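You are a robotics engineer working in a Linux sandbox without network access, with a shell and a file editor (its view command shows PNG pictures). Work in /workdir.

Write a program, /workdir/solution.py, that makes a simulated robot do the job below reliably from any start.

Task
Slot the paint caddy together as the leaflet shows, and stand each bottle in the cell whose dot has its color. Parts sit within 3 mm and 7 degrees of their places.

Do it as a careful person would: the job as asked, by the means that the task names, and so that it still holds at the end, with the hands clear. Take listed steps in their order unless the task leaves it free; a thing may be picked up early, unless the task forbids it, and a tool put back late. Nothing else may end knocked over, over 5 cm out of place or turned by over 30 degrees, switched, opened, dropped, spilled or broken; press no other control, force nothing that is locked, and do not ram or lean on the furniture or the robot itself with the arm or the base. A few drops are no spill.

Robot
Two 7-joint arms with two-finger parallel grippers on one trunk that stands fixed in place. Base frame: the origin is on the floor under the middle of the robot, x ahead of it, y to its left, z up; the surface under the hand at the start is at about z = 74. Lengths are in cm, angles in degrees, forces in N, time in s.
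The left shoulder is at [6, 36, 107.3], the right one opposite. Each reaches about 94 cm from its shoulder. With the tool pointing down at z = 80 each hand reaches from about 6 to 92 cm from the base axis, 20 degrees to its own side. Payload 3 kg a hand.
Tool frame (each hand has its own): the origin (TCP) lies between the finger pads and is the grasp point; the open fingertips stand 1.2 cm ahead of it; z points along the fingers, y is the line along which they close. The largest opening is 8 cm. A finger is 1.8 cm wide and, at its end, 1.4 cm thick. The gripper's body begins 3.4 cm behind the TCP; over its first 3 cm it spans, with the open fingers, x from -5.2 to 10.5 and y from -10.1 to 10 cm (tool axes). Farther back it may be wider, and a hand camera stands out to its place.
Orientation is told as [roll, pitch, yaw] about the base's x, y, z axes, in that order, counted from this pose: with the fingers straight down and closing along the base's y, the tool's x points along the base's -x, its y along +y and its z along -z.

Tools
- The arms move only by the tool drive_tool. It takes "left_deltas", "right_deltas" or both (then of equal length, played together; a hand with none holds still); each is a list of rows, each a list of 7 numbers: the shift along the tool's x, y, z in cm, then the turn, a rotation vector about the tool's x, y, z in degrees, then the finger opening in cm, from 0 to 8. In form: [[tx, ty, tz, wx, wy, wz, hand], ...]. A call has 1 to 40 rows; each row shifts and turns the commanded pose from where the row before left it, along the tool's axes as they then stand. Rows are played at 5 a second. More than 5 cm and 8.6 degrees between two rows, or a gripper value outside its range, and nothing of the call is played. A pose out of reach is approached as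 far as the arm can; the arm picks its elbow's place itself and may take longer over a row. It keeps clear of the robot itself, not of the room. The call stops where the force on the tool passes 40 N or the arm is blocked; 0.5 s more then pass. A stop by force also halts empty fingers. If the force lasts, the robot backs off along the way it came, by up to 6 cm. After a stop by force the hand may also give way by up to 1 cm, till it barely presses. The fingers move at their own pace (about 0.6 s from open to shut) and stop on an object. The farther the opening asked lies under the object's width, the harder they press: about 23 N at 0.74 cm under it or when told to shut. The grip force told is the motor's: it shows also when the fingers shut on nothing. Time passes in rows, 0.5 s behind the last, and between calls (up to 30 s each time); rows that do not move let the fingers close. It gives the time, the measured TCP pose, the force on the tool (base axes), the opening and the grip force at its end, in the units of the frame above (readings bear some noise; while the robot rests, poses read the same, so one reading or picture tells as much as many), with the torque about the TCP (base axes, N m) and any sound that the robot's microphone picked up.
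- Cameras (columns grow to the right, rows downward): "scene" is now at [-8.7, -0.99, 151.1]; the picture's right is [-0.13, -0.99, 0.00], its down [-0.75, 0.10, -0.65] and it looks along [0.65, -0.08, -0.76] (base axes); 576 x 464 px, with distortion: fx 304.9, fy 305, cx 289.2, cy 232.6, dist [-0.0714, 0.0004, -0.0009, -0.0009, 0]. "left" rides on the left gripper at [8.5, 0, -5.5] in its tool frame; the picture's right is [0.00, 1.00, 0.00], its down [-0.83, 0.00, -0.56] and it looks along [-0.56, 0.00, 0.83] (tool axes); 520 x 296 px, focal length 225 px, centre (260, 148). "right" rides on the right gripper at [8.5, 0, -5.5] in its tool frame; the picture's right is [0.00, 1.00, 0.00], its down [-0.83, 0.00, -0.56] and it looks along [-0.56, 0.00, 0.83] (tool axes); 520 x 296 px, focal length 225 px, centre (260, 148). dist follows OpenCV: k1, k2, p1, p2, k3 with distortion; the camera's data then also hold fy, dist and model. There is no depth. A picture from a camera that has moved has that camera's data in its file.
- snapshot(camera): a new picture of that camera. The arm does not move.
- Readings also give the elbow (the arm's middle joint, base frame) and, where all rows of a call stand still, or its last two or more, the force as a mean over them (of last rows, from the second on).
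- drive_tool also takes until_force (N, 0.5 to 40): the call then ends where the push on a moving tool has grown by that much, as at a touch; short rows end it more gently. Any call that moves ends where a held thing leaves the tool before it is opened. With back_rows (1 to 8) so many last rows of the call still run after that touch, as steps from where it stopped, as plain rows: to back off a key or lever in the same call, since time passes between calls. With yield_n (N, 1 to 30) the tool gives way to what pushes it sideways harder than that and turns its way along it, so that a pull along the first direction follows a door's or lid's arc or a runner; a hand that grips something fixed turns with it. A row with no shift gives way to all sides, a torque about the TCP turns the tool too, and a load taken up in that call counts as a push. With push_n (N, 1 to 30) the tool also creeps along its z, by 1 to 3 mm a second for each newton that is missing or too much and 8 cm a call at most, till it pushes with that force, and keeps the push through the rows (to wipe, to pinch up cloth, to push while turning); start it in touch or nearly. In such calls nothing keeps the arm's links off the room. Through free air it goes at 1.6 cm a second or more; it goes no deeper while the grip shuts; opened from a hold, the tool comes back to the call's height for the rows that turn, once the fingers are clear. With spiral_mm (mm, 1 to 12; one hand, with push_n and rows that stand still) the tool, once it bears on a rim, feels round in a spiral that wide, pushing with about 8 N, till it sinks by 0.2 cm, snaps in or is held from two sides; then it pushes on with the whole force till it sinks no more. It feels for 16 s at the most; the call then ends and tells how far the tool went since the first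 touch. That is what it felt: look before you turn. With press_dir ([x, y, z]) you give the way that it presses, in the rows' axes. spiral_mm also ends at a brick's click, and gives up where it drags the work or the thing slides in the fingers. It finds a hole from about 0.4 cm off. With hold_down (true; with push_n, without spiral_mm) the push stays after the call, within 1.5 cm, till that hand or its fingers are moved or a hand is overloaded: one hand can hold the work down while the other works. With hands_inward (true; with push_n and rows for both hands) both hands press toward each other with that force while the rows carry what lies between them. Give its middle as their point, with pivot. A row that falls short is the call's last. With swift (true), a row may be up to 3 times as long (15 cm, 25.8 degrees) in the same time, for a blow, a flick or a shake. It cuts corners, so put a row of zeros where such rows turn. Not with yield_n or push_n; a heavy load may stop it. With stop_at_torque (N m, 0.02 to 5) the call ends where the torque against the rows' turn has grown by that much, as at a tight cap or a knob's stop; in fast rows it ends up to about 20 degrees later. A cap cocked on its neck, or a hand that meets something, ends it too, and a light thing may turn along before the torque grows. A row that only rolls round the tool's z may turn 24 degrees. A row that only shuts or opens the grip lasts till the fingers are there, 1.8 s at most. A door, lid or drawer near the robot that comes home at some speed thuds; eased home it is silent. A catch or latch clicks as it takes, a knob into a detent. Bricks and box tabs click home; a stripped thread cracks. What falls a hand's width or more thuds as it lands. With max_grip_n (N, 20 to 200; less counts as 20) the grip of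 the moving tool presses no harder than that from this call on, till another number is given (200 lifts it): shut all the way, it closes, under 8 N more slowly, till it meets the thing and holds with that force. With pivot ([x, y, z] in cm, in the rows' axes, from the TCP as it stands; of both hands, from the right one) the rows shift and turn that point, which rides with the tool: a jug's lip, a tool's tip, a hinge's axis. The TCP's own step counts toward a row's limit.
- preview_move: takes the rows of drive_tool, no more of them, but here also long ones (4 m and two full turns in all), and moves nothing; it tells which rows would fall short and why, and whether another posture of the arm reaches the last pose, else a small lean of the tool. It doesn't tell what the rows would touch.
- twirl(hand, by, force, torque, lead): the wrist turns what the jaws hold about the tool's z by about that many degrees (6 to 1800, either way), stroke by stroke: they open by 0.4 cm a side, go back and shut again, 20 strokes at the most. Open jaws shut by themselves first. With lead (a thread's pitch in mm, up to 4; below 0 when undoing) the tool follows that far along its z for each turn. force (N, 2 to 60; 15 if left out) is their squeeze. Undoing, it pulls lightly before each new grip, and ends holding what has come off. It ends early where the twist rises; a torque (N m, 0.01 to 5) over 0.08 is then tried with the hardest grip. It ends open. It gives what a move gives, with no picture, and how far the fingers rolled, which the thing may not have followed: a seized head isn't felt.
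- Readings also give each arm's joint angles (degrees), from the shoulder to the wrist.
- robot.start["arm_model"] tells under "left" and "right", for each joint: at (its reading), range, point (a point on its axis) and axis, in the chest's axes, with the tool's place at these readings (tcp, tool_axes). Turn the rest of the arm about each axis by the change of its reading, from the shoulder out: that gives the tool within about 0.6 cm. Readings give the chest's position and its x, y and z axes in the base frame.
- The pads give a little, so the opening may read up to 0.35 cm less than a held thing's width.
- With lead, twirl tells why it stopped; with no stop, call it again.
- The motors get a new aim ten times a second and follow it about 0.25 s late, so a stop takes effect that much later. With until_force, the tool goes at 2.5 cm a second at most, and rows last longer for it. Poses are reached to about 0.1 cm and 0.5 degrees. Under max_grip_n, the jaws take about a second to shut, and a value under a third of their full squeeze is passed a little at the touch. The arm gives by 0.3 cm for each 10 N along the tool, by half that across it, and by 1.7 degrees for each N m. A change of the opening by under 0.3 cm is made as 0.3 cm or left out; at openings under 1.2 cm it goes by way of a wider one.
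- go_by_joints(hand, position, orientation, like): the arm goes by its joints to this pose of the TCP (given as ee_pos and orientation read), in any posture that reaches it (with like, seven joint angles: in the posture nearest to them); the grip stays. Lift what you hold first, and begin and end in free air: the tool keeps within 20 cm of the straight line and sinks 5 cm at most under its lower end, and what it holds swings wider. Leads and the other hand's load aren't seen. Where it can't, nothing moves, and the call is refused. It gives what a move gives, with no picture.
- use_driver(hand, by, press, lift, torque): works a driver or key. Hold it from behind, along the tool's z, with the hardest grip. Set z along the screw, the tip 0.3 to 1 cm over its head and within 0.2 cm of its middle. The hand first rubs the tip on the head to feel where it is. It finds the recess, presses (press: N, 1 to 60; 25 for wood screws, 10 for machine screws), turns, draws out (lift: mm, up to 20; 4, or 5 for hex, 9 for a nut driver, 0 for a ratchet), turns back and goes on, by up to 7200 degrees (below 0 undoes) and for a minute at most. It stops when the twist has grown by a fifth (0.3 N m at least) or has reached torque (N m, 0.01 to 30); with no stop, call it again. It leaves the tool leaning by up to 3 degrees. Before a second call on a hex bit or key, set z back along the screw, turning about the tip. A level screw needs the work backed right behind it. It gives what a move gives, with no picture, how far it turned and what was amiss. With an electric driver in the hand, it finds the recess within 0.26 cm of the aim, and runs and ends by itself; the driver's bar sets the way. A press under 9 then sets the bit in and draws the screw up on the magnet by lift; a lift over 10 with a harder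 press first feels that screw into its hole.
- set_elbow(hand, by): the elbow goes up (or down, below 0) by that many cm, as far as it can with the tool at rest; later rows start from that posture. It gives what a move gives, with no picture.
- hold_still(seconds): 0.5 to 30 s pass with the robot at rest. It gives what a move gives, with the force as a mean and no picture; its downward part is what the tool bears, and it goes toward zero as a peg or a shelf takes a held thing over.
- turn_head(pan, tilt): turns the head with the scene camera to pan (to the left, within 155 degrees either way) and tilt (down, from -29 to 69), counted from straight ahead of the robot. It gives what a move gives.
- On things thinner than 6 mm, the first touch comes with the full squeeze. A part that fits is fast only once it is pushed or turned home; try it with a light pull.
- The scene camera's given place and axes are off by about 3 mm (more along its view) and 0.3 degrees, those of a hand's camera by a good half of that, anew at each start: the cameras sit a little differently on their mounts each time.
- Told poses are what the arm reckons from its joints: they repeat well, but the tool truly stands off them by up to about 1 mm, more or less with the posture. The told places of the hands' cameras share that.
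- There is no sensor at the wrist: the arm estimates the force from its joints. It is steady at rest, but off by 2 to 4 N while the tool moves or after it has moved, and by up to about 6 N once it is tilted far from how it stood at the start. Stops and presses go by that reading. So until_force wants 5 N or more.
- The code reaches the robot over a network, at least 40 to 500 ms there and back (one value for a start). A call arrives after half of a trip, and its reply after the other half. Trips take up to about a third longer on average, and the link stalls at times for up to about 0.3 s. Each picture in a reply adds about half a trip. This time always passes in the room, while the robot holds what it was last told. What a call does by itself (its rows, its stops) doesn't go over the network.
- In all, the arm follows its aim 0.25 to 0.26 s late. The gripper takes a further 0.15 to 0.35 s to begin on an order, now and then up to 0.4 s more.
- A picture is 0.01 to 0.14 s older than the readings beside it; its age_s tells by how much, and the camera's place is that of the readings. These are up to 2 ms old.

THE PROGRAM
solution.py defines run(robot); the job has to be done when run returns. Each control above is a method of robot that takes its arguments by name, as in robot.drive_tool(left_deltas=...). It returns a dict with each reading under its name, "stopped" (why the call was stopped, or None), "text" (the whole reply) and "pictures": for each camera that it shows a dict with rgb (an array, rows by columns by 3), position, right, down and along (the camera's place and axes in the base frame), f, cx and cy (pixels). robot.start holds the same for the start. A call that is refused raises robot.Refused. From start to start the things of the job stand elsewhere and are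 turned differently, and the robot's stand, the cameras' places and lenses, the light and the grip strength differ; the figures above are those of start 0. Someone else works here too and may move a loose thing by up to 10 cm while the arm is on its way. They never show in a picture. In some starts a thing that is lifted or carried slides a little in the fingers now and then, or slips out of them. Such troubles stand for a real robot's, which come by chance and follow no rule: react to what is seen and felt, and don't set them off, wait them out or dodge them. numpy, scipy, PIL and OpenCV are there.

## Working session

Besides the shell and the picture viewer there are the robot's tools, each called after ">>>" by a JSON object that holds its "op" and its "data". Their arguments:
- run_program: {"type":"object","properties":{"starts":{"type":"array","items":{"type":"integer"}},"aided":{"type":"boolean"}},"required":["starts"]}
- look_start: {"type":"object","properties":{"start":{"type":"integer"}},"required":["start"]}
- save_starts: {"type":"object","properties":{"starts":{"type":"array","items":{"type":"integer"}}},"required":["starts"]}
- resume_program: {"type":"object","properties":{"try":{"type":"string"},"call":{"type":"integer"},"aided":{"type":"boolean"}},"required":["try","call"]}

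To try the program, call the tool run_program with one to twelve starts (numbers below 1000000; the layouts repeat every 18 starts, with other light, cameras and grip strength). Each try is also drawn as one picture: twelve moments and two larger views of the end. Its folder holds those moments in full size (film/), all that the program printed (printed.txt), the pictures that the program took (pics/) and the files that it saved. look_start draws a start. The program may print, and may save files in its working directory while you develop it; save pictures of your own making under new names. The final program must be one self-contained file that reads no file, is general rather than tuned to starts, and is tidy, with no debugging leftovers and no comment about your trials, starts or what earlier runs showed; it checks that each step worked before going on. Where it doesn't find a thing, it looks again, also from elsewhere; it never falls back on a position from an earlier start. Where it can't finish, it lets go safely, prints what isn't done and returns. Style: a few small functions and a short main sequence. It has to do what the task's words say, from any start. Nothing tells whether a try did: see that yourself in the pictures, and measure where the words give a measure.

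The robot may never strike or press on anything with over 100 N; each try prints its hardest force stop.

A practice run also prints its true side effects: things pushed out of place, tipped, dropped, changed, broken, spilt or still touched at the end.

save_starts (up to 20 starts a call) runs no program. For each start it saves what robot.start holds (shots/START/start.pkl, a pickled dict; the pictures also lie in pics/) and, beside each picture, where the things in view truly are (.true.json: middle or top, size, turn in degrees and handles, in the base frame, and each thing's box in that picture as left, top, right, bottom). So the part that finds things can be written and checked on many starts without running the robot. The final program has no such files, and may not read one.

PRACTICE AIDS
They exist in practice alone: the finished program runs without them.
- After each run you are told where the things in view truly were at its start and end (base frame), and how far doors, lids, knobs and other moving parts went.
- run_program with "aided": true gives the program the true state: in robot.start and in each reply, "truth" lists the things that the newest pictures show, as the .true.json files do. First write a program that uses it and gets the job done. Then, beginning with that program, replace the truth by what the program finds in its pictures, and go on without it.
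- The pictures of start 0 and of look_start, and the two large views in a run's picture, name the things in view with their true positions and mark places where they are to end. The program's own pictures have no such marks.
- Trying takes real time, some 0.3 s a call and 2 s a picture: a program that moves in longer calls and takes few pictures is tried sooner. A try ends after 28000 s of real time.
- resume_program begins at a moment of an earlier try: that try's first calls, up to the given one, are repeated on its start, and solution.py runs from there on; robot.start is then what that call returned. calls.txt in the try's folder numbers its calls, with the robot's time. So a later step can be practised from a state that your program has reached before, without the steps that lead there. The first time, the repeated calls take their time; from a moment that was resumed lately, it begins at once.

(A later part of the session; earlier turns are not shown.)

View /workdir/runs/016_start61/film.png

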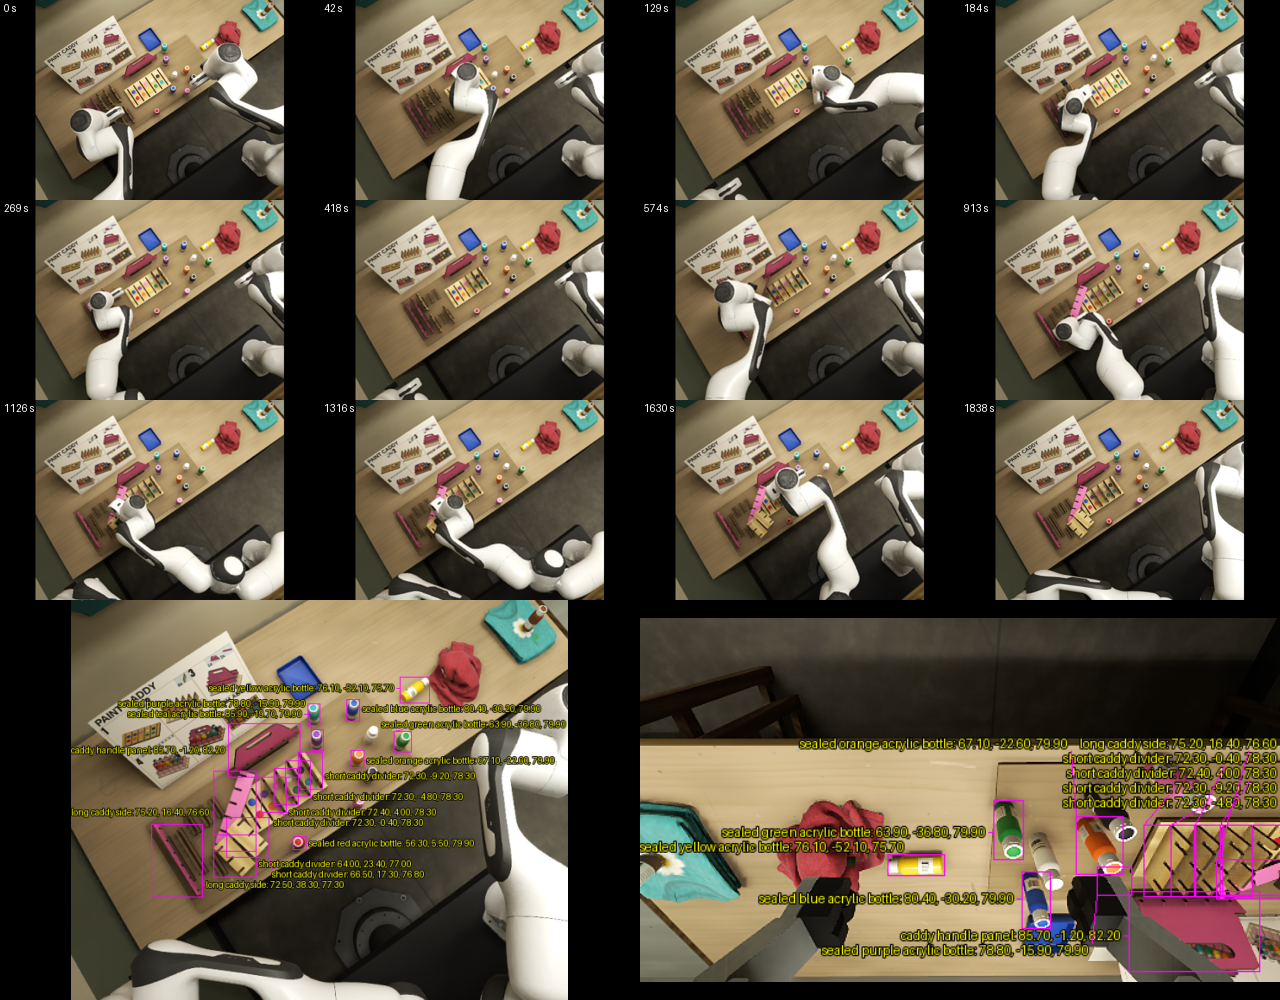

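```bash
cd /workdir; sed -n '/^\[364 /,/^\[424 /p' runs/016_start61/notes.txt | cut -c1-170 | tail -22; awk '$1>=365 && $1<=401' runs/016_start61/moves.txt | cut -c1-200; cat runs/016_start61/printed.txt | tail -5
```

```text
[364 825]   caddy [ 0.   -0.01  0.03  0.09 -0.05 -0.02] 0.78 n 15318
[364 825] loose h0.38 s0.72 b0.76 b0.77 b0.76 b0.79 b0.80 b0.72 b0.75 b0.70 b0.77 b0.58 d0.61 s0.67
[364 825] seats 0.62 0.66 0.59 0.59
[364 825] accept divider 0.23 0.23 0.21
[364 825] accept divider 0.28 0.28 0.27
[364 825] paints [(1, 6, -18), (5, -16, 4), (6, -5, -24), (8, -9, -38), (4, -12, -24), (9, 13, -21), (2, -16, -17), (7, 2, -47), (0, 8, -32), (3, -2, -32)] [0.1  0.04 0.0
[364 825] TAKE divider FALLEN [-0.01  6.3   2.01] left cost 10.9 grip [  0.   0.   5.   0. -12.   0.] 0.6 pick [  9. -12.   0.  -1.] put [ -0. -12.   0.  -0.] 74.9
[369 864]   seen [ 0.02 -0.07  0.07 -0.88 -0.12 -0.16] 0.69 err [-0.   -0.07  0.11] tilt 8
[373 870]   grip [ 0.08  0.03 -0.03  0.46 -0.1  -0.22] 0.58 err [-0.03 -0.08  0.11] tilt 8
[376 880]   track [0. 0.] [-0.   -0.05  0.02 -0.6  -0.62  0.34] 0.45 0.72 err [-0.1  -0.1   0.12] tilt 2
[378 883]   down 0 True left 2.68
[381 887]   down 0.12 True left 2.68
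[384 891]   down -0.12 True left 2.68
[387 895]   down 0.24 True left 2.67
[390 899]   down -0.24 True left 2.66
[393 902]   down 0.36 True left 2.67
[396 906]   down -0.36 True left 2.65
[399 910]   down 0 True left 2.65
[424 960]   caddy [-0.02  0.05  0.01 -0.01 -0.01  0.52] 0.11 n 8427
365 856.9 drive r [46.01, -44.01, 105.94] [0.0, -0.2, 0.1] F [-0.1, 0.0, 0.9] w 7.99 0.0 E [ 10 -13 130]  
366 861.6 drive l [74.57, 5.76, 87.04] [9.2, -11.9, -2.0] F [-0.1, -0.3, 0.7] w 1.66 0.1 E [ 25  11 117]  
368 864.4 drive l [74.52, -3.86, 85.6] [8.9, -11.6, -2.4] F [-0.6, -1.4, -0.2] w 1.66 0.2 E [ 27  11 112]  
370 866.8 drive l [74.51, 0.39, 84.09] [8.1, -11.7, -1.8] F [-1.1, 0.0, 0.4] w 1.66 0.1 E [ 26  11 114]  
371 869.1 drive l [74.41, 0.9, 80.38] [8.1, -11.7, -1.8] F [0.6, -0.7, 0.9] w 1.66 0.0 E [ 26  11 112] {'until_force': 10} 
372 870.4 drive l [74.42, 0.91, 80.41] [8.1, -11.7, -1.8] F [0.5, -0.3, 0.9] w 0.58 34.5 E [ 26  11 112]  
374 872.8 drive l [74.42, 0.91, 82.38] [8.1, -11.7, -1.8] F [-0.8, -1.0, -1.1] w 0.58 34.4 E [ 26  11 113]  
375 879.5 drive l [66.74, 21.98, 83.63] [-1.7, -12.4, 0.4] F [-0.2, -10.7, 8.0] w 0.58 34.9 E [ 23  15 126]  
377 881.6 drive l [66.77, 22.47, 82.38] [0.0, -11.4, -0.2] F [-2.9, -2.4, 11.6] w 0.58 35.0 E [ 24  15 125]  
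378 882.9 drive l [66.78, 22.47, 82.4] [0.0, -11.6, -0.2] F [-0.9, -1.1, 2.8] w 0.58 35.0 E [ 24  15 125] {'until_force': 6} stopped in row 3 (left hand): the force on the tool changed by as much as w
379 884.2 drive l [66.79, 22.44, 82.38] [0.4, -11.5, -0.3] F [0.3, -1.6, 11.4] w 0.58 35.2 E [ 24  15 125]  
380 885.5 drive l [66.76, 22.47, 82.38] [0.4, -11.5, -0.3] F [0.2, -1.6, 11.6] w 0.58 34.4 E [ 24  15 125]  
381 886.8 drive l [66.71, 22.49, 82.4] [0.6, -11.3, -0.4] F [-0.4, -1.1, 4.1] w 0.58 35.3 E [ 24  15 125] {'until_force': 6} stopped in row 2 (left hand): the force on the tool changed by as much as w
382 888.1 drive l [66.72, 22.55, 82.38] [-0.1, -11.3, 0.1] F [-1.4, -2.2, 12.7] w 0.58 35.3 E [ 24  15 125]  
383 889.4 drive l [66.73, 22.47, 82.38] [0.2, -11.3, 0.1] F [-1.2, 0.2, 12.7] w 0.58 35.4 E [ 24  15 125]  
384 890.7 drive l [66.71, 22.44, 82.4] [0.1, -11.4, 0.1] F [-0.8, -1.1, 5.2] w 0.58 35.3 E [ 24  15 125] {'until_force': 6} stopped in row 2 (left hand): the force on the tool changed by as much as wa
385 892.1 drive l [66.76, 22.35, 82.39] [0.3, -11.0, -0.3] F [-0.2, 1.2, 13.1] w 0.58 34.5 E [ 24  15 125]  
386 893.4 drive l [66.73, 22.52, 82.36] [-0.3, -11.0, -0.4] F [0.0, -3.8, 12.6] w 0.58 34.6 E [ 24  15 125]  
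387 894.6 drive l [66.67, 22.57, 82.39] [-0.2, -10.9, -0.4] F [-1.7, -2.4, 5.8] w 0.58 35.2 E [ 24  15 125] {'until_force': 6} stopped in row 2 (left hand): the force on the tool changed by as much as
388 896.0 drive l [66.68, 22.61, 82.36] [-0.1, -11.4, -0.1] F [-0.7, -2.4, 13.1] w 0.58 34.9 E [ 24  15 125]  
389 897.3 drive l [66.72, 22.49, 82.34] [0.5, -11.4, 0.0] F [-1.9, 2.3, 12.9] w 0.58 35.1 E [ 24  15 124]  
390 898.6 drive l [66.72, 22.39, 82.38] [0.5, -11.5, 0.1] F [-1.0, 0.9, 3.6] w 0.58 35.0 E [ 24  14 125] {'until_force': 6} stopped in row 3 (left hand): the force on the tool changed by as much as wa
391 900.0 drive l [66.77, 22.28, 82.35] [0.5, -11.2, -0.3] F [-1.6, 3.0, 11.9] w 0.58 34.5 E [ 24  14 124]  
392 901.3 drive l [66.76, 22.47, 82.35] [-0.2, -11.2, -0.4] F [-0.5, -3.8, 12.6] w 0.58 35.0 E [ 24  15 125]  
393 902.5 drive l [66.74, 22.65, 82.39] [-0.1, -11.1, -0.4] F [-1.3, -0.4, 4.5] w 0.58 35.0 E [ 24  15 125] {'until_force': 6} stopped in row 2 (left hand): the force on the tool changed by as much as
394 903.8 drive l [66.73, 22.7, 82.36] [-0.1, -11.3, 0.0] F [-0.7, -2.3, 13.4] w 0.58 35.3 E [ 24  15 125]  
395 905.2 drive l [66.75, 22.36, 82.34] [0.4, -11.3, 0.1] F [-2.3, 2.4, 14.0] w 0.58 35.2 E [ 24  14 124]  
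396 906.5 drive l [66.74, 22.31, 82.37] [0.4, -11.4, 0.2] F [-2.1, 0.3, 4.8] w 0.58 35.0 E [ 23  14 124] {'until_force': 6} stopped in row 2 (left hand): the force on the tool changed by as much as wa
397 907.8 drive l [66.67, 22.1, 82.31] [0.4, -11.4, -0.4] F [-1.4, 1.4, 14.5] w 0.58 34.5 E [ 23  14 124]  
398 909.1 drive l [66.68, 22.18, 82.33] [-0.1, -11.3, -0.6] F [-2.1, -2.8, 14.4] w 0.58 35.0 E [ 24  15 124]  
399 910.5 drive l [66.64, 22.26, 82.37] [-0.1, -11.6, -0.6] F [-0.6, -2.3, 5.2] w 0.58 35.1 E [ 23  14 125] {'until_force': 6} stopped in row 3 (left hand): the force on the tool changed by as much as
400 911.8 drive l [66.7, 22.33, 82.34] [-0.1, -11.0, -0.2] F [-1.5, -4.5, 14.0] w 0.58 34.8 E [ 24  14 124]  
401 913.1 drive l [66.67, 22.42, 82.38] [0.2, -10.6, -0.2] F [-2.1, -1.3, 5.9] w 0.58 35.3 E [ 24  14 124] {'until_force': 6} stopped in row 3 (left hand): the force on the tool changed by as much as 
```

```bash
cd /workdir; sed -n '/^\[282 /,/^\[342 /p' runs/016_start61/notes.txt | grep -v paints | cut -c1-170; cat dev/t_pic.py; python3 dev/t_pic.py 1.3 2 016_start61:323 016_start61:325 016_start61:327 016_start61:329 2>&1 | tail -3
```

```text
[282 622]   caddy [ 0.03 -0.05  0.05  0.09 -0.    0.15] 0.73 n 11335
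[282 622] loose h0.39 s0.70 b0.78 b0.78 b0.77 b0.71 b0.78 b0.73 b0.70 b0.65 b0.76 b0.57
[282 622] seats 0.55 0.60 0.61 0.61 0.59 ![-0.  0. -0.  6.  0.  0.]0.49
[282 622] accept side 0.28 0.26 0.22
[282 622]   found side 0.49 [ 4.04 15.61  2.3 ] [-0.22 -0.05  0.97] [-0.79 -0.58 -0.21] err [0.2  0.1  0.17] tilt 20
[282 622] accept side *0.49 0.43 0.42 0.40
[282 622] TAKE divider FALLEN [ 0.08 10.7   2.  ] left cost 10.2 grip [  0.   0.   5.   0. -12.   0.] 0.6 pick [  6. -12.   0.  -1.] put [ -0. -12.   0.  -0.] 74.9
[287 651]   seen [ 0.01  0.07 -0.01  1.95 -0.01  0.02] 0.73 err [-0.02 -0.04  0.03] tilt 8
[291 657]   grip [-0.03 -0.01  0.    0.02  0.2   0.04] 0.58 err [-0.07 -0.04  0.04] tilt 8
[294 666]   track [0. 0.] [ 0.   -0.   -0.   -0.04  0.02 -0.13] 0.60 0.79 err [-0.05 -0.03  0.1 ] tilt 0
[296 669]   down 0 True left 1.98
[299 673]   down 0.12 True left 2.03
[302 677]   down -0.12 True left 2.00
[305 681]   down 0.24 True left 1.96
[308 685]   down -0.24 True left 1.97
[311 690]   down 0.36 True left 1.97
[314 694]   down -0.36 True left 1.96
[317 698]   down 0 True left 1.96
[342 747]   caddy [ 0.    0.    0.02  0.11 -0.05  0.01] 0.71 n 9512
import sys; sys.path.insert(0,'dev')
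from lib import *
# t_pic.py scale cols run:call ...
ims=[]; labs=[]; C={}
for a in sys.argv[3:]:
    r,n=a.split(':'); 
    if r not in C: C[r]=shots(r)
    n=min(C[r],key=lambda k:abs(k-int(n))); im=C[r][n][1]['rgb'].astype(float)
    ims.append(np.clip(im*(120/max(im.mean(),60)),0,255).astype(np.uint8)); labs.append(f'{r}:{n}')
mont(ims,int(sys.argv[2]),sc=float(sys.argv[1]),labels=labs)
```

```bash
cd /workdir; python3 dev/t_pic.py 1.3 2 016_start61:260 016_start61:293 016_start61:323 016_start61:325 && echo ok
```

```text
ok
```

View /workdir/v/a.png

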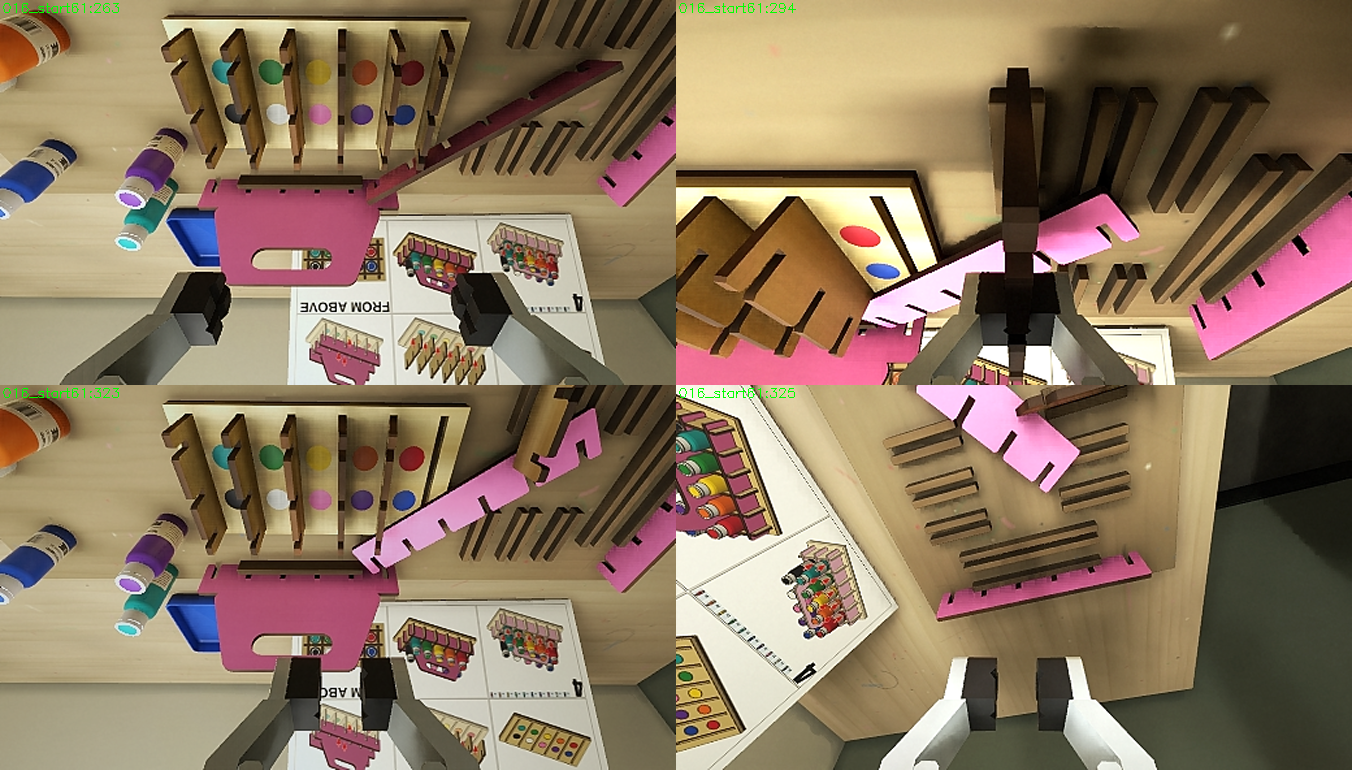

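```bash
cd /workdir/runs; echo 62; grep -E "TAKE|seen|TROUBLE" 016_start62/notes.txt | sed -n '/^\[4[89][0-9]/,$p' | cut -c1-175 | head -9; awk '$1>=507 && $1<=511' 016_start62/moves.txt | cut -c1-260; echo 70;  awk '$1>=133 && $1<=143' 016_start70/moves.txt | cut -c1-300; echo 68; tail -4 016_start68/moves.txt | cut -c1-300; echo 61;  awk '$1>=455 && $1<=461' 016_start61/moves.txt | cut -c1-300; grep PASS 016_start6*/notes.txt | cut -c1-220
```

```text
62
[480 1126]   seen [ 0.09  0.06  0.16  0.   -0.   -0.  ] 0.59 
[493 1153] TAKE bottle  [-10.32 -47.54  -0.36] right cost 4.4 grip [ -0.   0.   4.  -0. -90.  -0.] 3.4 pick [ -0.   0.   0. -93.] put [ 0. -0.  0. 60.] 76.6
[495 1160]   seen [-0.01 -0.06 -0.11  0.17  0.    0.  ] 0.64 err [-0.12  0.27  0.38] tilt 90
[507 1188] TAKE bottle  [ -6.   -34.     0.17] right cost 8.0 grip [ -0.   0.   7.   0. -50.   0.] 3.4 pick [-35.  20.   0.  60.] put [50. -0.  0. 90.] 74.9
[509 1192]   seen [-0.22 -0.55  0.34 -0.39 -0.    0.  ] 0.69 err [-0.01 -0.07  0.22] tilt 90
[511 1196] TROUBLE the hand met something on its way to the bottle
[537 1253] TAKE bottle  [ -5.44 -34.05   0.4 ] right cost 10.7 grip [ -0.   0.   7.   0. -50.   0.] 3.4 pick [-35.  20.   0.  60.] put [ 43. -25.   0.  60.] 74.9
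[539 1260]   seen [-0.07  0.01  0.05 -0.07 -0.    0.  ] 0.68 err [-0.01 -0.09  0.28] tilt 90
[541 1264] TROUBLE the hand met something on its way to the bottle
507 1188.0 drive r [52.98, -39.78, 81.36] [-0.3, 0.1, 60.5] F [0.2, 1.5, -1.1] w 4.14 0.1 E [ 21 -10 120]  
508 1191.6 drive r [54.17, -37.56, 82.88] [-0.1, 39.7, 60.0] F [0.3, 0.1, 0.5] w 4.85 0.1 E [ 19  -6 110]  
510 1194.0 drive r [54.89, -37.56, 80.85] [0.6, 40.1, 61.0] F [0.7, 0.4, 1.8] w 4.85 0.0 E [ 20  -6 109]  
511 1196.0 drive r [55.19, -37.52, 79.35] [-0.2, 39.2, 60.2] F [0.6, 1.8, 1.6] w 4.85 0.1 E [ 20  -7 109] {'until_force': 10} the right forearm leant on something, up to 45 N hardest press of base, trunk or arm so far: 44 N stops so far: 1 stopped in row 6 (ri
70
134 288.6 drive r [44.02, -47.04, 104.04] [-0.2, 10.1, -0.3] F [2.8, 0.9, -0.3] w 7.99 0.1 E [  4 -36 140]  
136 307.3 drive r [45.96, -44.01, 106.08] [-0.1, -0.2, 0.1] F [0.5, -0.6, -1.9] w 7.99 0.0 E [  1 -35 140]  
137 309.3 drive l [46.9, 39.82, 104.08] [-0.3, -0.3, -16.7] F [1.7, -3.0, 0.6] w 2.57 0.1 E [  2  53 135]  the left forearm leant on something, up to 29 N stops so far: 1 stopped in row 5 (left hand): the arm was blocked; the commanded pose is now the measured one
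138 310.4 drive l [46.9, 39.81, 104.08] [-0.3, -0.3, -16.7] F [1.8, -3.1, 0.5] w 3.38 0.0 E [  2  53 135]  stops so far: 1
139 312.0 drive l [46.89, 39.88, 108.07] [-0.3, -0.3, -16.7] F [0.4, -3.4, -1.3] w 3.38 0.2 E [  1  53 134]  the left forearm leant on something, up to 17 N stops so far: 1
140 312.8 drive r [45.96, -44.02, 106.08] [-0.1, -0.2, 0.1] F [0.0, -0.1, -2.3] w 7.99 0.1 E [  1 -35 140]  stops so far: 1
141 314.4 drive r [45.95, -43.98, 110.09] [-0.1, -0.2, 0.1] F [0.4, 0.7, -1.9] w 7.99 0.1 E [  0 -35 139]  stops so far: 1
142 316.1 drive r [45.96, -44.01, 106.06] [-0.1, -0.2, 0.1] F [0.6, 1.1, -2.7] w 7.99 0.1 E [  1 -35 139]  stops so far: 1
143 317.8 drive l [46.92, 39.45, 108.01] [-0.3, -0.3, -16.6] F [0.3, -3.2, -1.2] w 7.99 0.1 E [  1  54 134]  the left forearm leant on something, up to 19 N stops so far: 2 stopped in row 3 (left hand): the arm was blocked; the commanded pose is now the measured one
68
696 1518.0 drive r [45.96, -44.03, 106.12] [-0.3, 0.3, -0.2] F [0.6, -0.2, 0.9] w 8.0 0.0 E [ 17  -7 117]  
697 1519.7 drive r [45.96, -44.01, 110.06] [-0.3, 0.3, -0.2] F [-0.1, -1.2, -1.2] w 8.0 0.0 E [ 16  -8 120]  
698 1521.3 drive r [45.98, -44.02, 106.08] [-0.3, 0.3, -0.2] F [0.5, -1.4, 1.4] w 8.0 0.0 E [ 16  -7 119]  
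699 1523.1 drive l [38.73, -12.99, 90.97] [0.4, 11.8, -89.9] F [-0.6, -2.0, -0.3] w 8.0 0.1 E [ 32  28 126]  left hand out of reach, approached as far as the arm can: row 1 (row 1: the arm would meet the other arm; short by 0.6 cm and 0.0 degrees)
61
455 1082.0 drive r [68.41, 18.3, 80.26] [9.2, -4.8, 6.6] F [0.3, 0.6, -1.1] w 5.47 35.0 E [ 28 -12 105]  
456 1090.9 drive r [65.59, 17.94, 84.23] [-3.6, -26.4, 94.7] F [0.5, -1.4, -1.5] w 5.47 35.2 E [ 22  -8 112]  
457 1099.7 drive r [62.61, 17.44, 87.15] [-44.4, 2.9, -176.4] F [-0.6, -0.6, -2.1] w 5.47 34.6 E [ 19  -7 116]  
458 1101.7 drive r [62.4, 17.5, 85.3] [-45.3, 8.1, -171.5] F [-0.3, -0.5, -2.0] w 5.47 34.5 E [ 19  -7 115]  
460 1108.2 drive l [65.6, 35.84, 95.78] [35.6, -14.6, -160.8] F [-1.6, -1.7, -1.3] w 2.56 0.0 E [ 22  53 130]  the left forearm leant on something, up to 25 N stops so far: 1 stopped in row 26 (left hand): the arm was blocked (forearm on something outside); the commanded pose is now the measured one
461 1109.3 drive l [65.58, 35.82, 95.74] [35.6, -14.4, -161.0] F [-1.2, -1.9, -1.3] w 3.35 0.1 E [ 22  53 130]  the left forearm leant on something, up to 16 N stops so far: 1
016_start61/notes.txt:[459 1102]   PASS [ -5.   0.   5.   0. -12.   0.] [  65.   17.   83.   17.  -67. -161.] [ -45.   -0.    0. -180.] seen [-0.   -0.01 -0.01 -0.66 -0.01  0.07] 0.61 err [ 0.01 -0.01  0.02] tilt 46
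016_start61/notes.txt:[530 1326]   PASS [ -5.   0.   5.   0. -12.   0.] [  65.   17.   83.   17.  -67. -161.] [ -45.   -0.    0. -180.] seen [-0.12 -0.02  0.02  0.41 -0.16 -1.1 ] 0.63 err [ 0.05 -0.    0.01] tilt 46
016_start67/notes.txt:[254 572]   PASS [   0.    0.    4.   -0.   -0. -180.] [ 53.  25.  82.  17.  62. 139.] [-42.  24.   0. -30.] seen [-0.02  0.02  0.01  0.46  0.05 -0.04] 0.64 err [ 0.04 -0.08  0.13] tilt 49
016_start68/notes.txt:[360 819]   PASS [   5.    0.    5.  -19.    0. -179.] [ 59.   8.  85.  30.  53. 135.] [-39.  22.   0. -30.] seen [-0.   -0.09  0.    0.15  0.03 -1.76] 0.67 err [0.02 0.01 0.07] tilt 46
```

```bash
cd /workdir && wc -l dev/*.py && ls
```

```text
    42 dev/base.py
    71 dev/dbg.py
    23 dev/e1.py
    24 dev/e2.py
    25 dev/e3.py
    49 dev/e4.py
    43 dev/e5.py
    48 dev/e6.py
    22 dev/e7.py
    12 dev/e8.py
    10 dev/ed.py
    43 dev/lib.py
     9 dev/mont.py
   109 dev/p1_geometry.py
   180 dev/p2_shapes.py
   140 dev/p3_vision.py
   226 dev/p4_find.py
   156 dev/p5_hand.py
   201 dev/p6_bench.py
   228 dev/p7_plan.py
   293 dev/p8_steps.py
     8 dev/t_bend.py
    22 dev/t_find.py
    10 dev/t_pic.py
    23 dev/t_plan.py
    14 dev/t_rail.py
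    17 dev/t_ring.py
    20 dev/t_s2.py
    16 dev/t_s3.py
    18 dev/t_stray.py
    10 dev/t_track.py
    40 dev/u.py
     5 dev/x1.py
  2157 total
__pycache__
dev
pics
runs
shots
solution.py
start0
v
```

```bash
cd /workdir && cat dev/p1_geometry.py dev/p2_shapes.py
```

```text
"""Slots the paint caddy together and stands each bottle in the cell whose dot has its colour.

Lengths are in cm and angles in degrees. A pose is a 4 x 4 matrix in the robot's base frame.
"""
import itertools
from collections import namedtuple
from contextlib import suppress

import cv2
import numpy as np
from scipy.ndimage import maximum_filter1d
from scipy.optimize import linear_sum_assignment
from scipy.spatial import cKDTree
from scipy.spatial.transform import Rotation

TABLE, MAT, FLOOR = 74.0, 74.9, 76.3    # heights of the table, the mat and the caddy's floor
PITCH, THICK, GROOVE, NOTCH = 4.4, 0.6, 0.8, 2.4
SLOTS = PITCH * np.arange(2.5, -3, -1)
CELLS = [(x * PITCH, y * PITCH) for x in (0.5, -0.5) for y in (2, 1, 0, -1, -2)]
X, Y, Z = np.eye(3)


class Trouble(Exception):
    """A step did not work."""


class NoWay(Trouble):
    """No hand can do a step as things stand."""


# ---------------------------------------------------------------- geometry

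def pose(at=(0, 0, 0), turn=(0, 0, 0)):
    """The pose with this origin and rotation vector."""
    T = np.eye(4)
    T[:3, :3], T[:3, 3] = cv2.Rodrigues(np.radians(np.array(turn, float)))[0], at
    return T


def spin(axis, angle):
    return pose(turn=axis * angle)


def flat(x, y, z, yaw=0.0):
    return pose((x, y, z), Z * yaw)


def shifts(offsets):
    moves = np.tile(np.eye(4), (len(offsets), 1, 1))
    moves[:, :3, 3] = offsets
    return moves


def shifted(T, by):
    return pose(by) @ T


def apply(T, points):
    return np.asarray(points, float) @ T[:3, :3].T + T[:3, 3]


def turn_of(T):
    return Rotation.from_matrix(T[:3, :3]).as_rotvec(degrees=True)


def yaw_of(T):
    return np.degrees(np.arctan2(T[1, 0], T[0, 0]))


def norm(v):
    return np.linalg.norm(v, axis=-1)


def unit(v):
    return v / (norm(v)[..., None] + 1e-9)


def grid(*axes):
    return np.stack(np.meshgrid(*axes, indexing='ij'), -1)


def block(*spans, step=0.4):
    """Points that fill the box with these spans along x, y and z."""
    return grid(*(np.linspace(a, b, int(np.ceil(abs(b - a) / step)) + 1) for a, b in spans)).reshape(-1, 3)


def rectangle(x, y, half_x, half_y):
    return np.array([(x + i * half_x, y + j * half_y, 0) for i, j in ((-1, -1), (1, -1), (1, 1), (-1, 1))])


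def ring(radius, count, height=0.0):
    a = (np.arange(count) + 0.5) * 2 * np.pi / count
    return np.column_stack([radius * np.cos(a), radius * np.sin(a), np.full(count, height)])


def along(corners, step, margin=0.08):
    """Points on the sides of a closed outline, and each side's direction."""
    points, ways = [], []
    for a, b in zip(corners, np.roll(corners, -1, 0)):
        length = norm(b - a)
        count = max(1, int((length - 2 * margin) / step))
        share = (margin + (length - 2 * margin) * (np.arange(count) + 0.5) / count) / length
        points.append(a + share[:, None] * (b - a))
        ways.append(np.tile((b - a) / length, (count, 1)))
    return np.vstack(points), np.vstack(ways)


inv = np.linalg.inv
DOWN = spin(Y, 180)


# ---------------------------------------------------------------- the things of the job
# A shape has a cloud of points, a gap(points) that is negative inside it, and an outline(eye):
# one row for each piece of edge, made by edges().

def edges(points, ways, outs, tones):
    """Rows of an edge's place, its direction, a way across it and how it brightens that way (0: unknown)."""
    table = np.empty((len(points), 10))
    table[:, :3], table[:, 3:6], table[:, 6:9], table[:, 9] = points, ways, outs, tones
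    return table


def moved(T, table):
    return edges(apply(T, table[:, :3]), table[:, 3:6] @ T[:3, :3].T, table[:, 6:9] @ T[:3, :3].T, table[:, 9])


class Thing:
    """A shape at a pose. A bottle's seat is the cell that has its colour."""

    def __init__(self, shape, where, fallen=False):
        self.shape, self.pose, self.fallen, self.seat = shape, where, fallen, None

    @property
    def cloud(self):
        return apply(self.pose, self.shape.cloud)

    @property
    def middle(self):
        return apply(self.pose, Z * self.shape.height / 2)

    @property
    def upright(self):
        return self.pose[2, 2] > 0.9

    def hides(self, points, eye, margin):
        """Whether the lines of sight from eye to the points pass through this thing."""
        T = inv(self.pose)
        points, eye = apply(T, points), apply(T, eye)
        rays = eye - points + 1e-9
        walls = (self.shape.bounds[:, None] + np.array([-margin, margin])[:, None, None] - points) / rays
        enter, leave = np.maximum(walls.min(0).max(1), 0), np.minimum(walls.max(0).min(1), 1)
        hit = enter < leave
        if hit.any():
            shares = np.linspace(enter[hit], leave[hit], 16, axis=1)[..., None]
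            hit[hit] = self.shape.gap(points[hit, None] + shares * rays[hit, None]).min(1) < margin
        return hit


class Plate:
    """A flat part: x runs along it, y across it and z up from the middle of its lower edge."""
    pace = 1.0

    def __init__(self, name, *halves):
        loops = [np.array([(x, 0, z) for x, z in half + [(-x, z) for x, z in half[::-1]]], float) for half in halves]
        self.name, self.corners = name, loops[0]
        self.length, self.height = np.ptp(self.corners[:, 0]), self.corners[:, 2].max()
        self.bounds = np.array([self.corners.min(0) - Y * THICK / 2, self.corners.max(0) + Y * THICK / 2])
        self.points, self.ways = (np.vstack(column) for column in zip(*(along(loop, 0.3) for loop in loops)))
        self.outs = np.cross(Y, self.ways)
        self.top = np.ptp(self.corners[self.corners[:, 2] == self.height, 0])
        self.figure = self.points[::3] + Y * THICK / 2, self.ways[::3]
        ends = np.stack([self.corners, np.roll(self.corners, -1, 0)], 1) + Y * THICK / 2
        self.rims = ends[norm(ends[:, 1] - ends[:, 0]) > self.length / 3]
        mask = cv2.fillPoly(np.zeros((900, 1400), np.uint8), [self._pixels(loop) for loop in loops], 1)
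        self.distance = (cv2.distanceTransform(1 - mask, cv2.DIST_L2, 3) - cv2.distanceTransform(mask, cv2.DIST_L2, 3)) / 50
        cloud = np.vstack([block(*self.bounds.T, step=0.3), self.points + Y * THICK / 2, self.points - Y * THICK / 2])
        self.cloud = cloud[self.gap(cloud) < 0.03]

    @staticmethod
    def _pixels(points):
        return np.clip(points[..., ::2] * 50 + (700, 75), 0, (1399, 899)).round().astype(np.int32)

    def gap(self, points):
        column, row = np.moveaxis(self._pixels(points), -1, 0)
        return np.maximum(self.distance[row, column], np.abs(points[..., 1]) - THICK / 2)

    def outline(self, eye):
        """The cut rim is darker than whatever lies beside it, unless it faces up to the light."""
        rim, dark = np.sum(self.outs * unit(eye - self.points), 1) > 0.05, self.outs[:, 2] < 0.5
        tables = []
        for side in (Y, -Y):
            points = self.points + side * THICK / 2
            if side @ eye > THICK / 2:
                tables.append(edges(points, self.ways, -self.outs, rim & dark))
            else:
                tables.append(edges(points, self.ways, side, dark)[rim])
        ways = unit(np.roll(self.corners, -1, 0) - self.corners)
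        facing = np.sum(np.cross(Y, ways) * unit(eye - self.corners), 1) > 0.1
        folds = facing | np.roll(facing, 1)
        tables += [edges(self.corners + y * Y, Y, ways, 0)[folds] for y in (-0.16, -0.05, 0.05, 0.16)]
        return np.vstack(tables)


def notch(x, z, depth):
    """The corners of a notch with a bevelled mouth at height z, from left to right."""
    bevel = z + np.sign(depth) * 0.3
    return [(x - 0.5, z), (x - 0.35, bevel), (x - 0.35, z + depth),
            (x + 0.35, z + depth), (x + 0.35, bevel), (x + 0.5, z)]


COMB = [corner for x in SLOTS[2::-1] for corner in notch(x, 0, NOTCH)] + [(12.4, 0), (12.4, 4.6), (12.2, 4.8)]
DIVIDER = Plate('divider', [(5.9, 0), (5.9, 5.4), (5.72, 5.6)] + notch(PITCH, 5.6, -NOTCH)[::-1]
                + notch(0, 5.6, -NOTCH)[:2:-1])
SIDE = Plate('side', COMB)
HANDLE = Plate('handle', COMB + [(10.05, 4.8), (6.95, 13.8), (6.55, 14.35), (5.9, 14.6)],
               [(3.05, 13), (3.95, 12.63), (4.3, 11.75), (3.95, 10.87), (3.05, 10.5)])


class Base:
    """The caddy's base: its origin is the middle of its top, and its slots run along x."""
    name, height = 'base', 0.0
    bounds = np.array([(-6.6, -13, MAT - FLOOR), (6.6, 13, 0)])
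    cloud = block((-6.6, 6.6), (-13, 13), (0, 0), step=0.3)

    def __init__(self):
        shapes = [(rectangle(0, 0, 6.6, 13), 0.5, -1)] + [(rectangle(0, y, 5.95, 0.35), 0.3, 1) for y in SLOTS]
        shapes += [(ring(1.2, 16) + (x, y, 0), 1, 0) for x, y in CELLS]
        sides = [(*along(corners, step), tone) for corners, step, tone in shapes]
        self.table = np.vstack([edges(points, ways, np.cross(ways, Z), tone) for points, ways, tone in sides])

    def gap(self, points):
        return np.maximum(self.bounds[0] - points, points - self.bounds[1]).max(-1)

    def outline(self, eye):
        return self.table


class Rack:
    """Two rails on the mat, between which a plate stands until it is needed."""
    name, height = 'rack', 1.45

    def __init__(self, plate):
        self.plate, half = plate, min(0.3 * plate.length, 7.5) + 0.3
        self.bounds = np.array([(-half, -1.2, 0), (half, 1.2, self.height)])
        self.cloud = block((-half, half), (-1.2, 1.2), (self.height,) * 2, step=0.3)
        sides = [along(rectangle(0, y, half, 0.4) + Z * z, 0.3) for y in (-0.76, 0.76) for z in (0, self.height)]
        self.table = np.vstack([edges(points, ways, np.cross(ways, Z), 0) for points, ways in sides])

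    def gap(self, points):
        box = np.maximum(self.bounds[0] - points, points - self.bounds[1]).max(-1)
        return np.maximum(box, 0.55 - np.abs(points[..., 1]))

    def outline(self, eye):
        return self.table


class Bottle:
    """A paint bottle: z runs up its axis from its foot to its white cap."""
    name, height, pace = 'bottle', 10.0, 2.5
    bounds = np.array([(-1.7, -1.7, 0), (1.7, 1.7, 10)])

    def __init__(self):
        self.cloud = np.vstack([ring(self.radius(z), 28, z) for z in np.linspace(0, 10, 31)]
                               + [ring(r, 12, z) for r in (0.1, 0.5, 0.9) for z in (0, 10)])
        half = [(1.7, 0), (1.7, 7.2), (1.25, 8.1), (1.25, 10)]
        self.figure = along(np.array([(x, 0, z) for x, z in half + [(-x, z) for x, z in half[::-1]]]), 0.5)
        self.rims = np.array([[(1.7, 0, a), (1.7, 0, b)] for a, b in ((0, 7.2), (1.7, 4.35))])

    @staticmethod
    def radius(z):
        return np.interp(z, (7.2, 8.1), (1.7, 1.25))

    def gap(self, points):
        return np.maximum(norm(points[..., :2]) - self.radius(points[..., 2]), np.abs(points[..., 2] - 5) - 5)

    def outline(self, eye):
        circles = [ring(1.7, 32, 0.35), ring(1.7, 16, 1.7), ring(1.7, 16, 4.35),
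                   ring(1.25, 32, 8.15), ring(1.25, 40, 10), ring(0.95, 28, 10.05)]
        tables = [edges(points, np.cross(Z, points), points * (1, 1, 0), 0) for points in circles]
        heights = np.r_[0.5:7.1:0.3, 8.3:9.9:0.3]
        radii = self.radius(heights)
        for sign in (1, -1):
            a = np.arctan2(eye[1], eye[0]) + sign * np.arccos(radii / max(norm(eye[:2]), 1.7))
            outs = np.column_stack([np.cos(a), np.sin(a), 0 * a])
            tables.append(edges(outs * radii[:, None] + heights[:, None] * Z, Z, outs, 0))
        return np.vstack(tables)


BASE, BOTTLE = Base(), Bottle()
```

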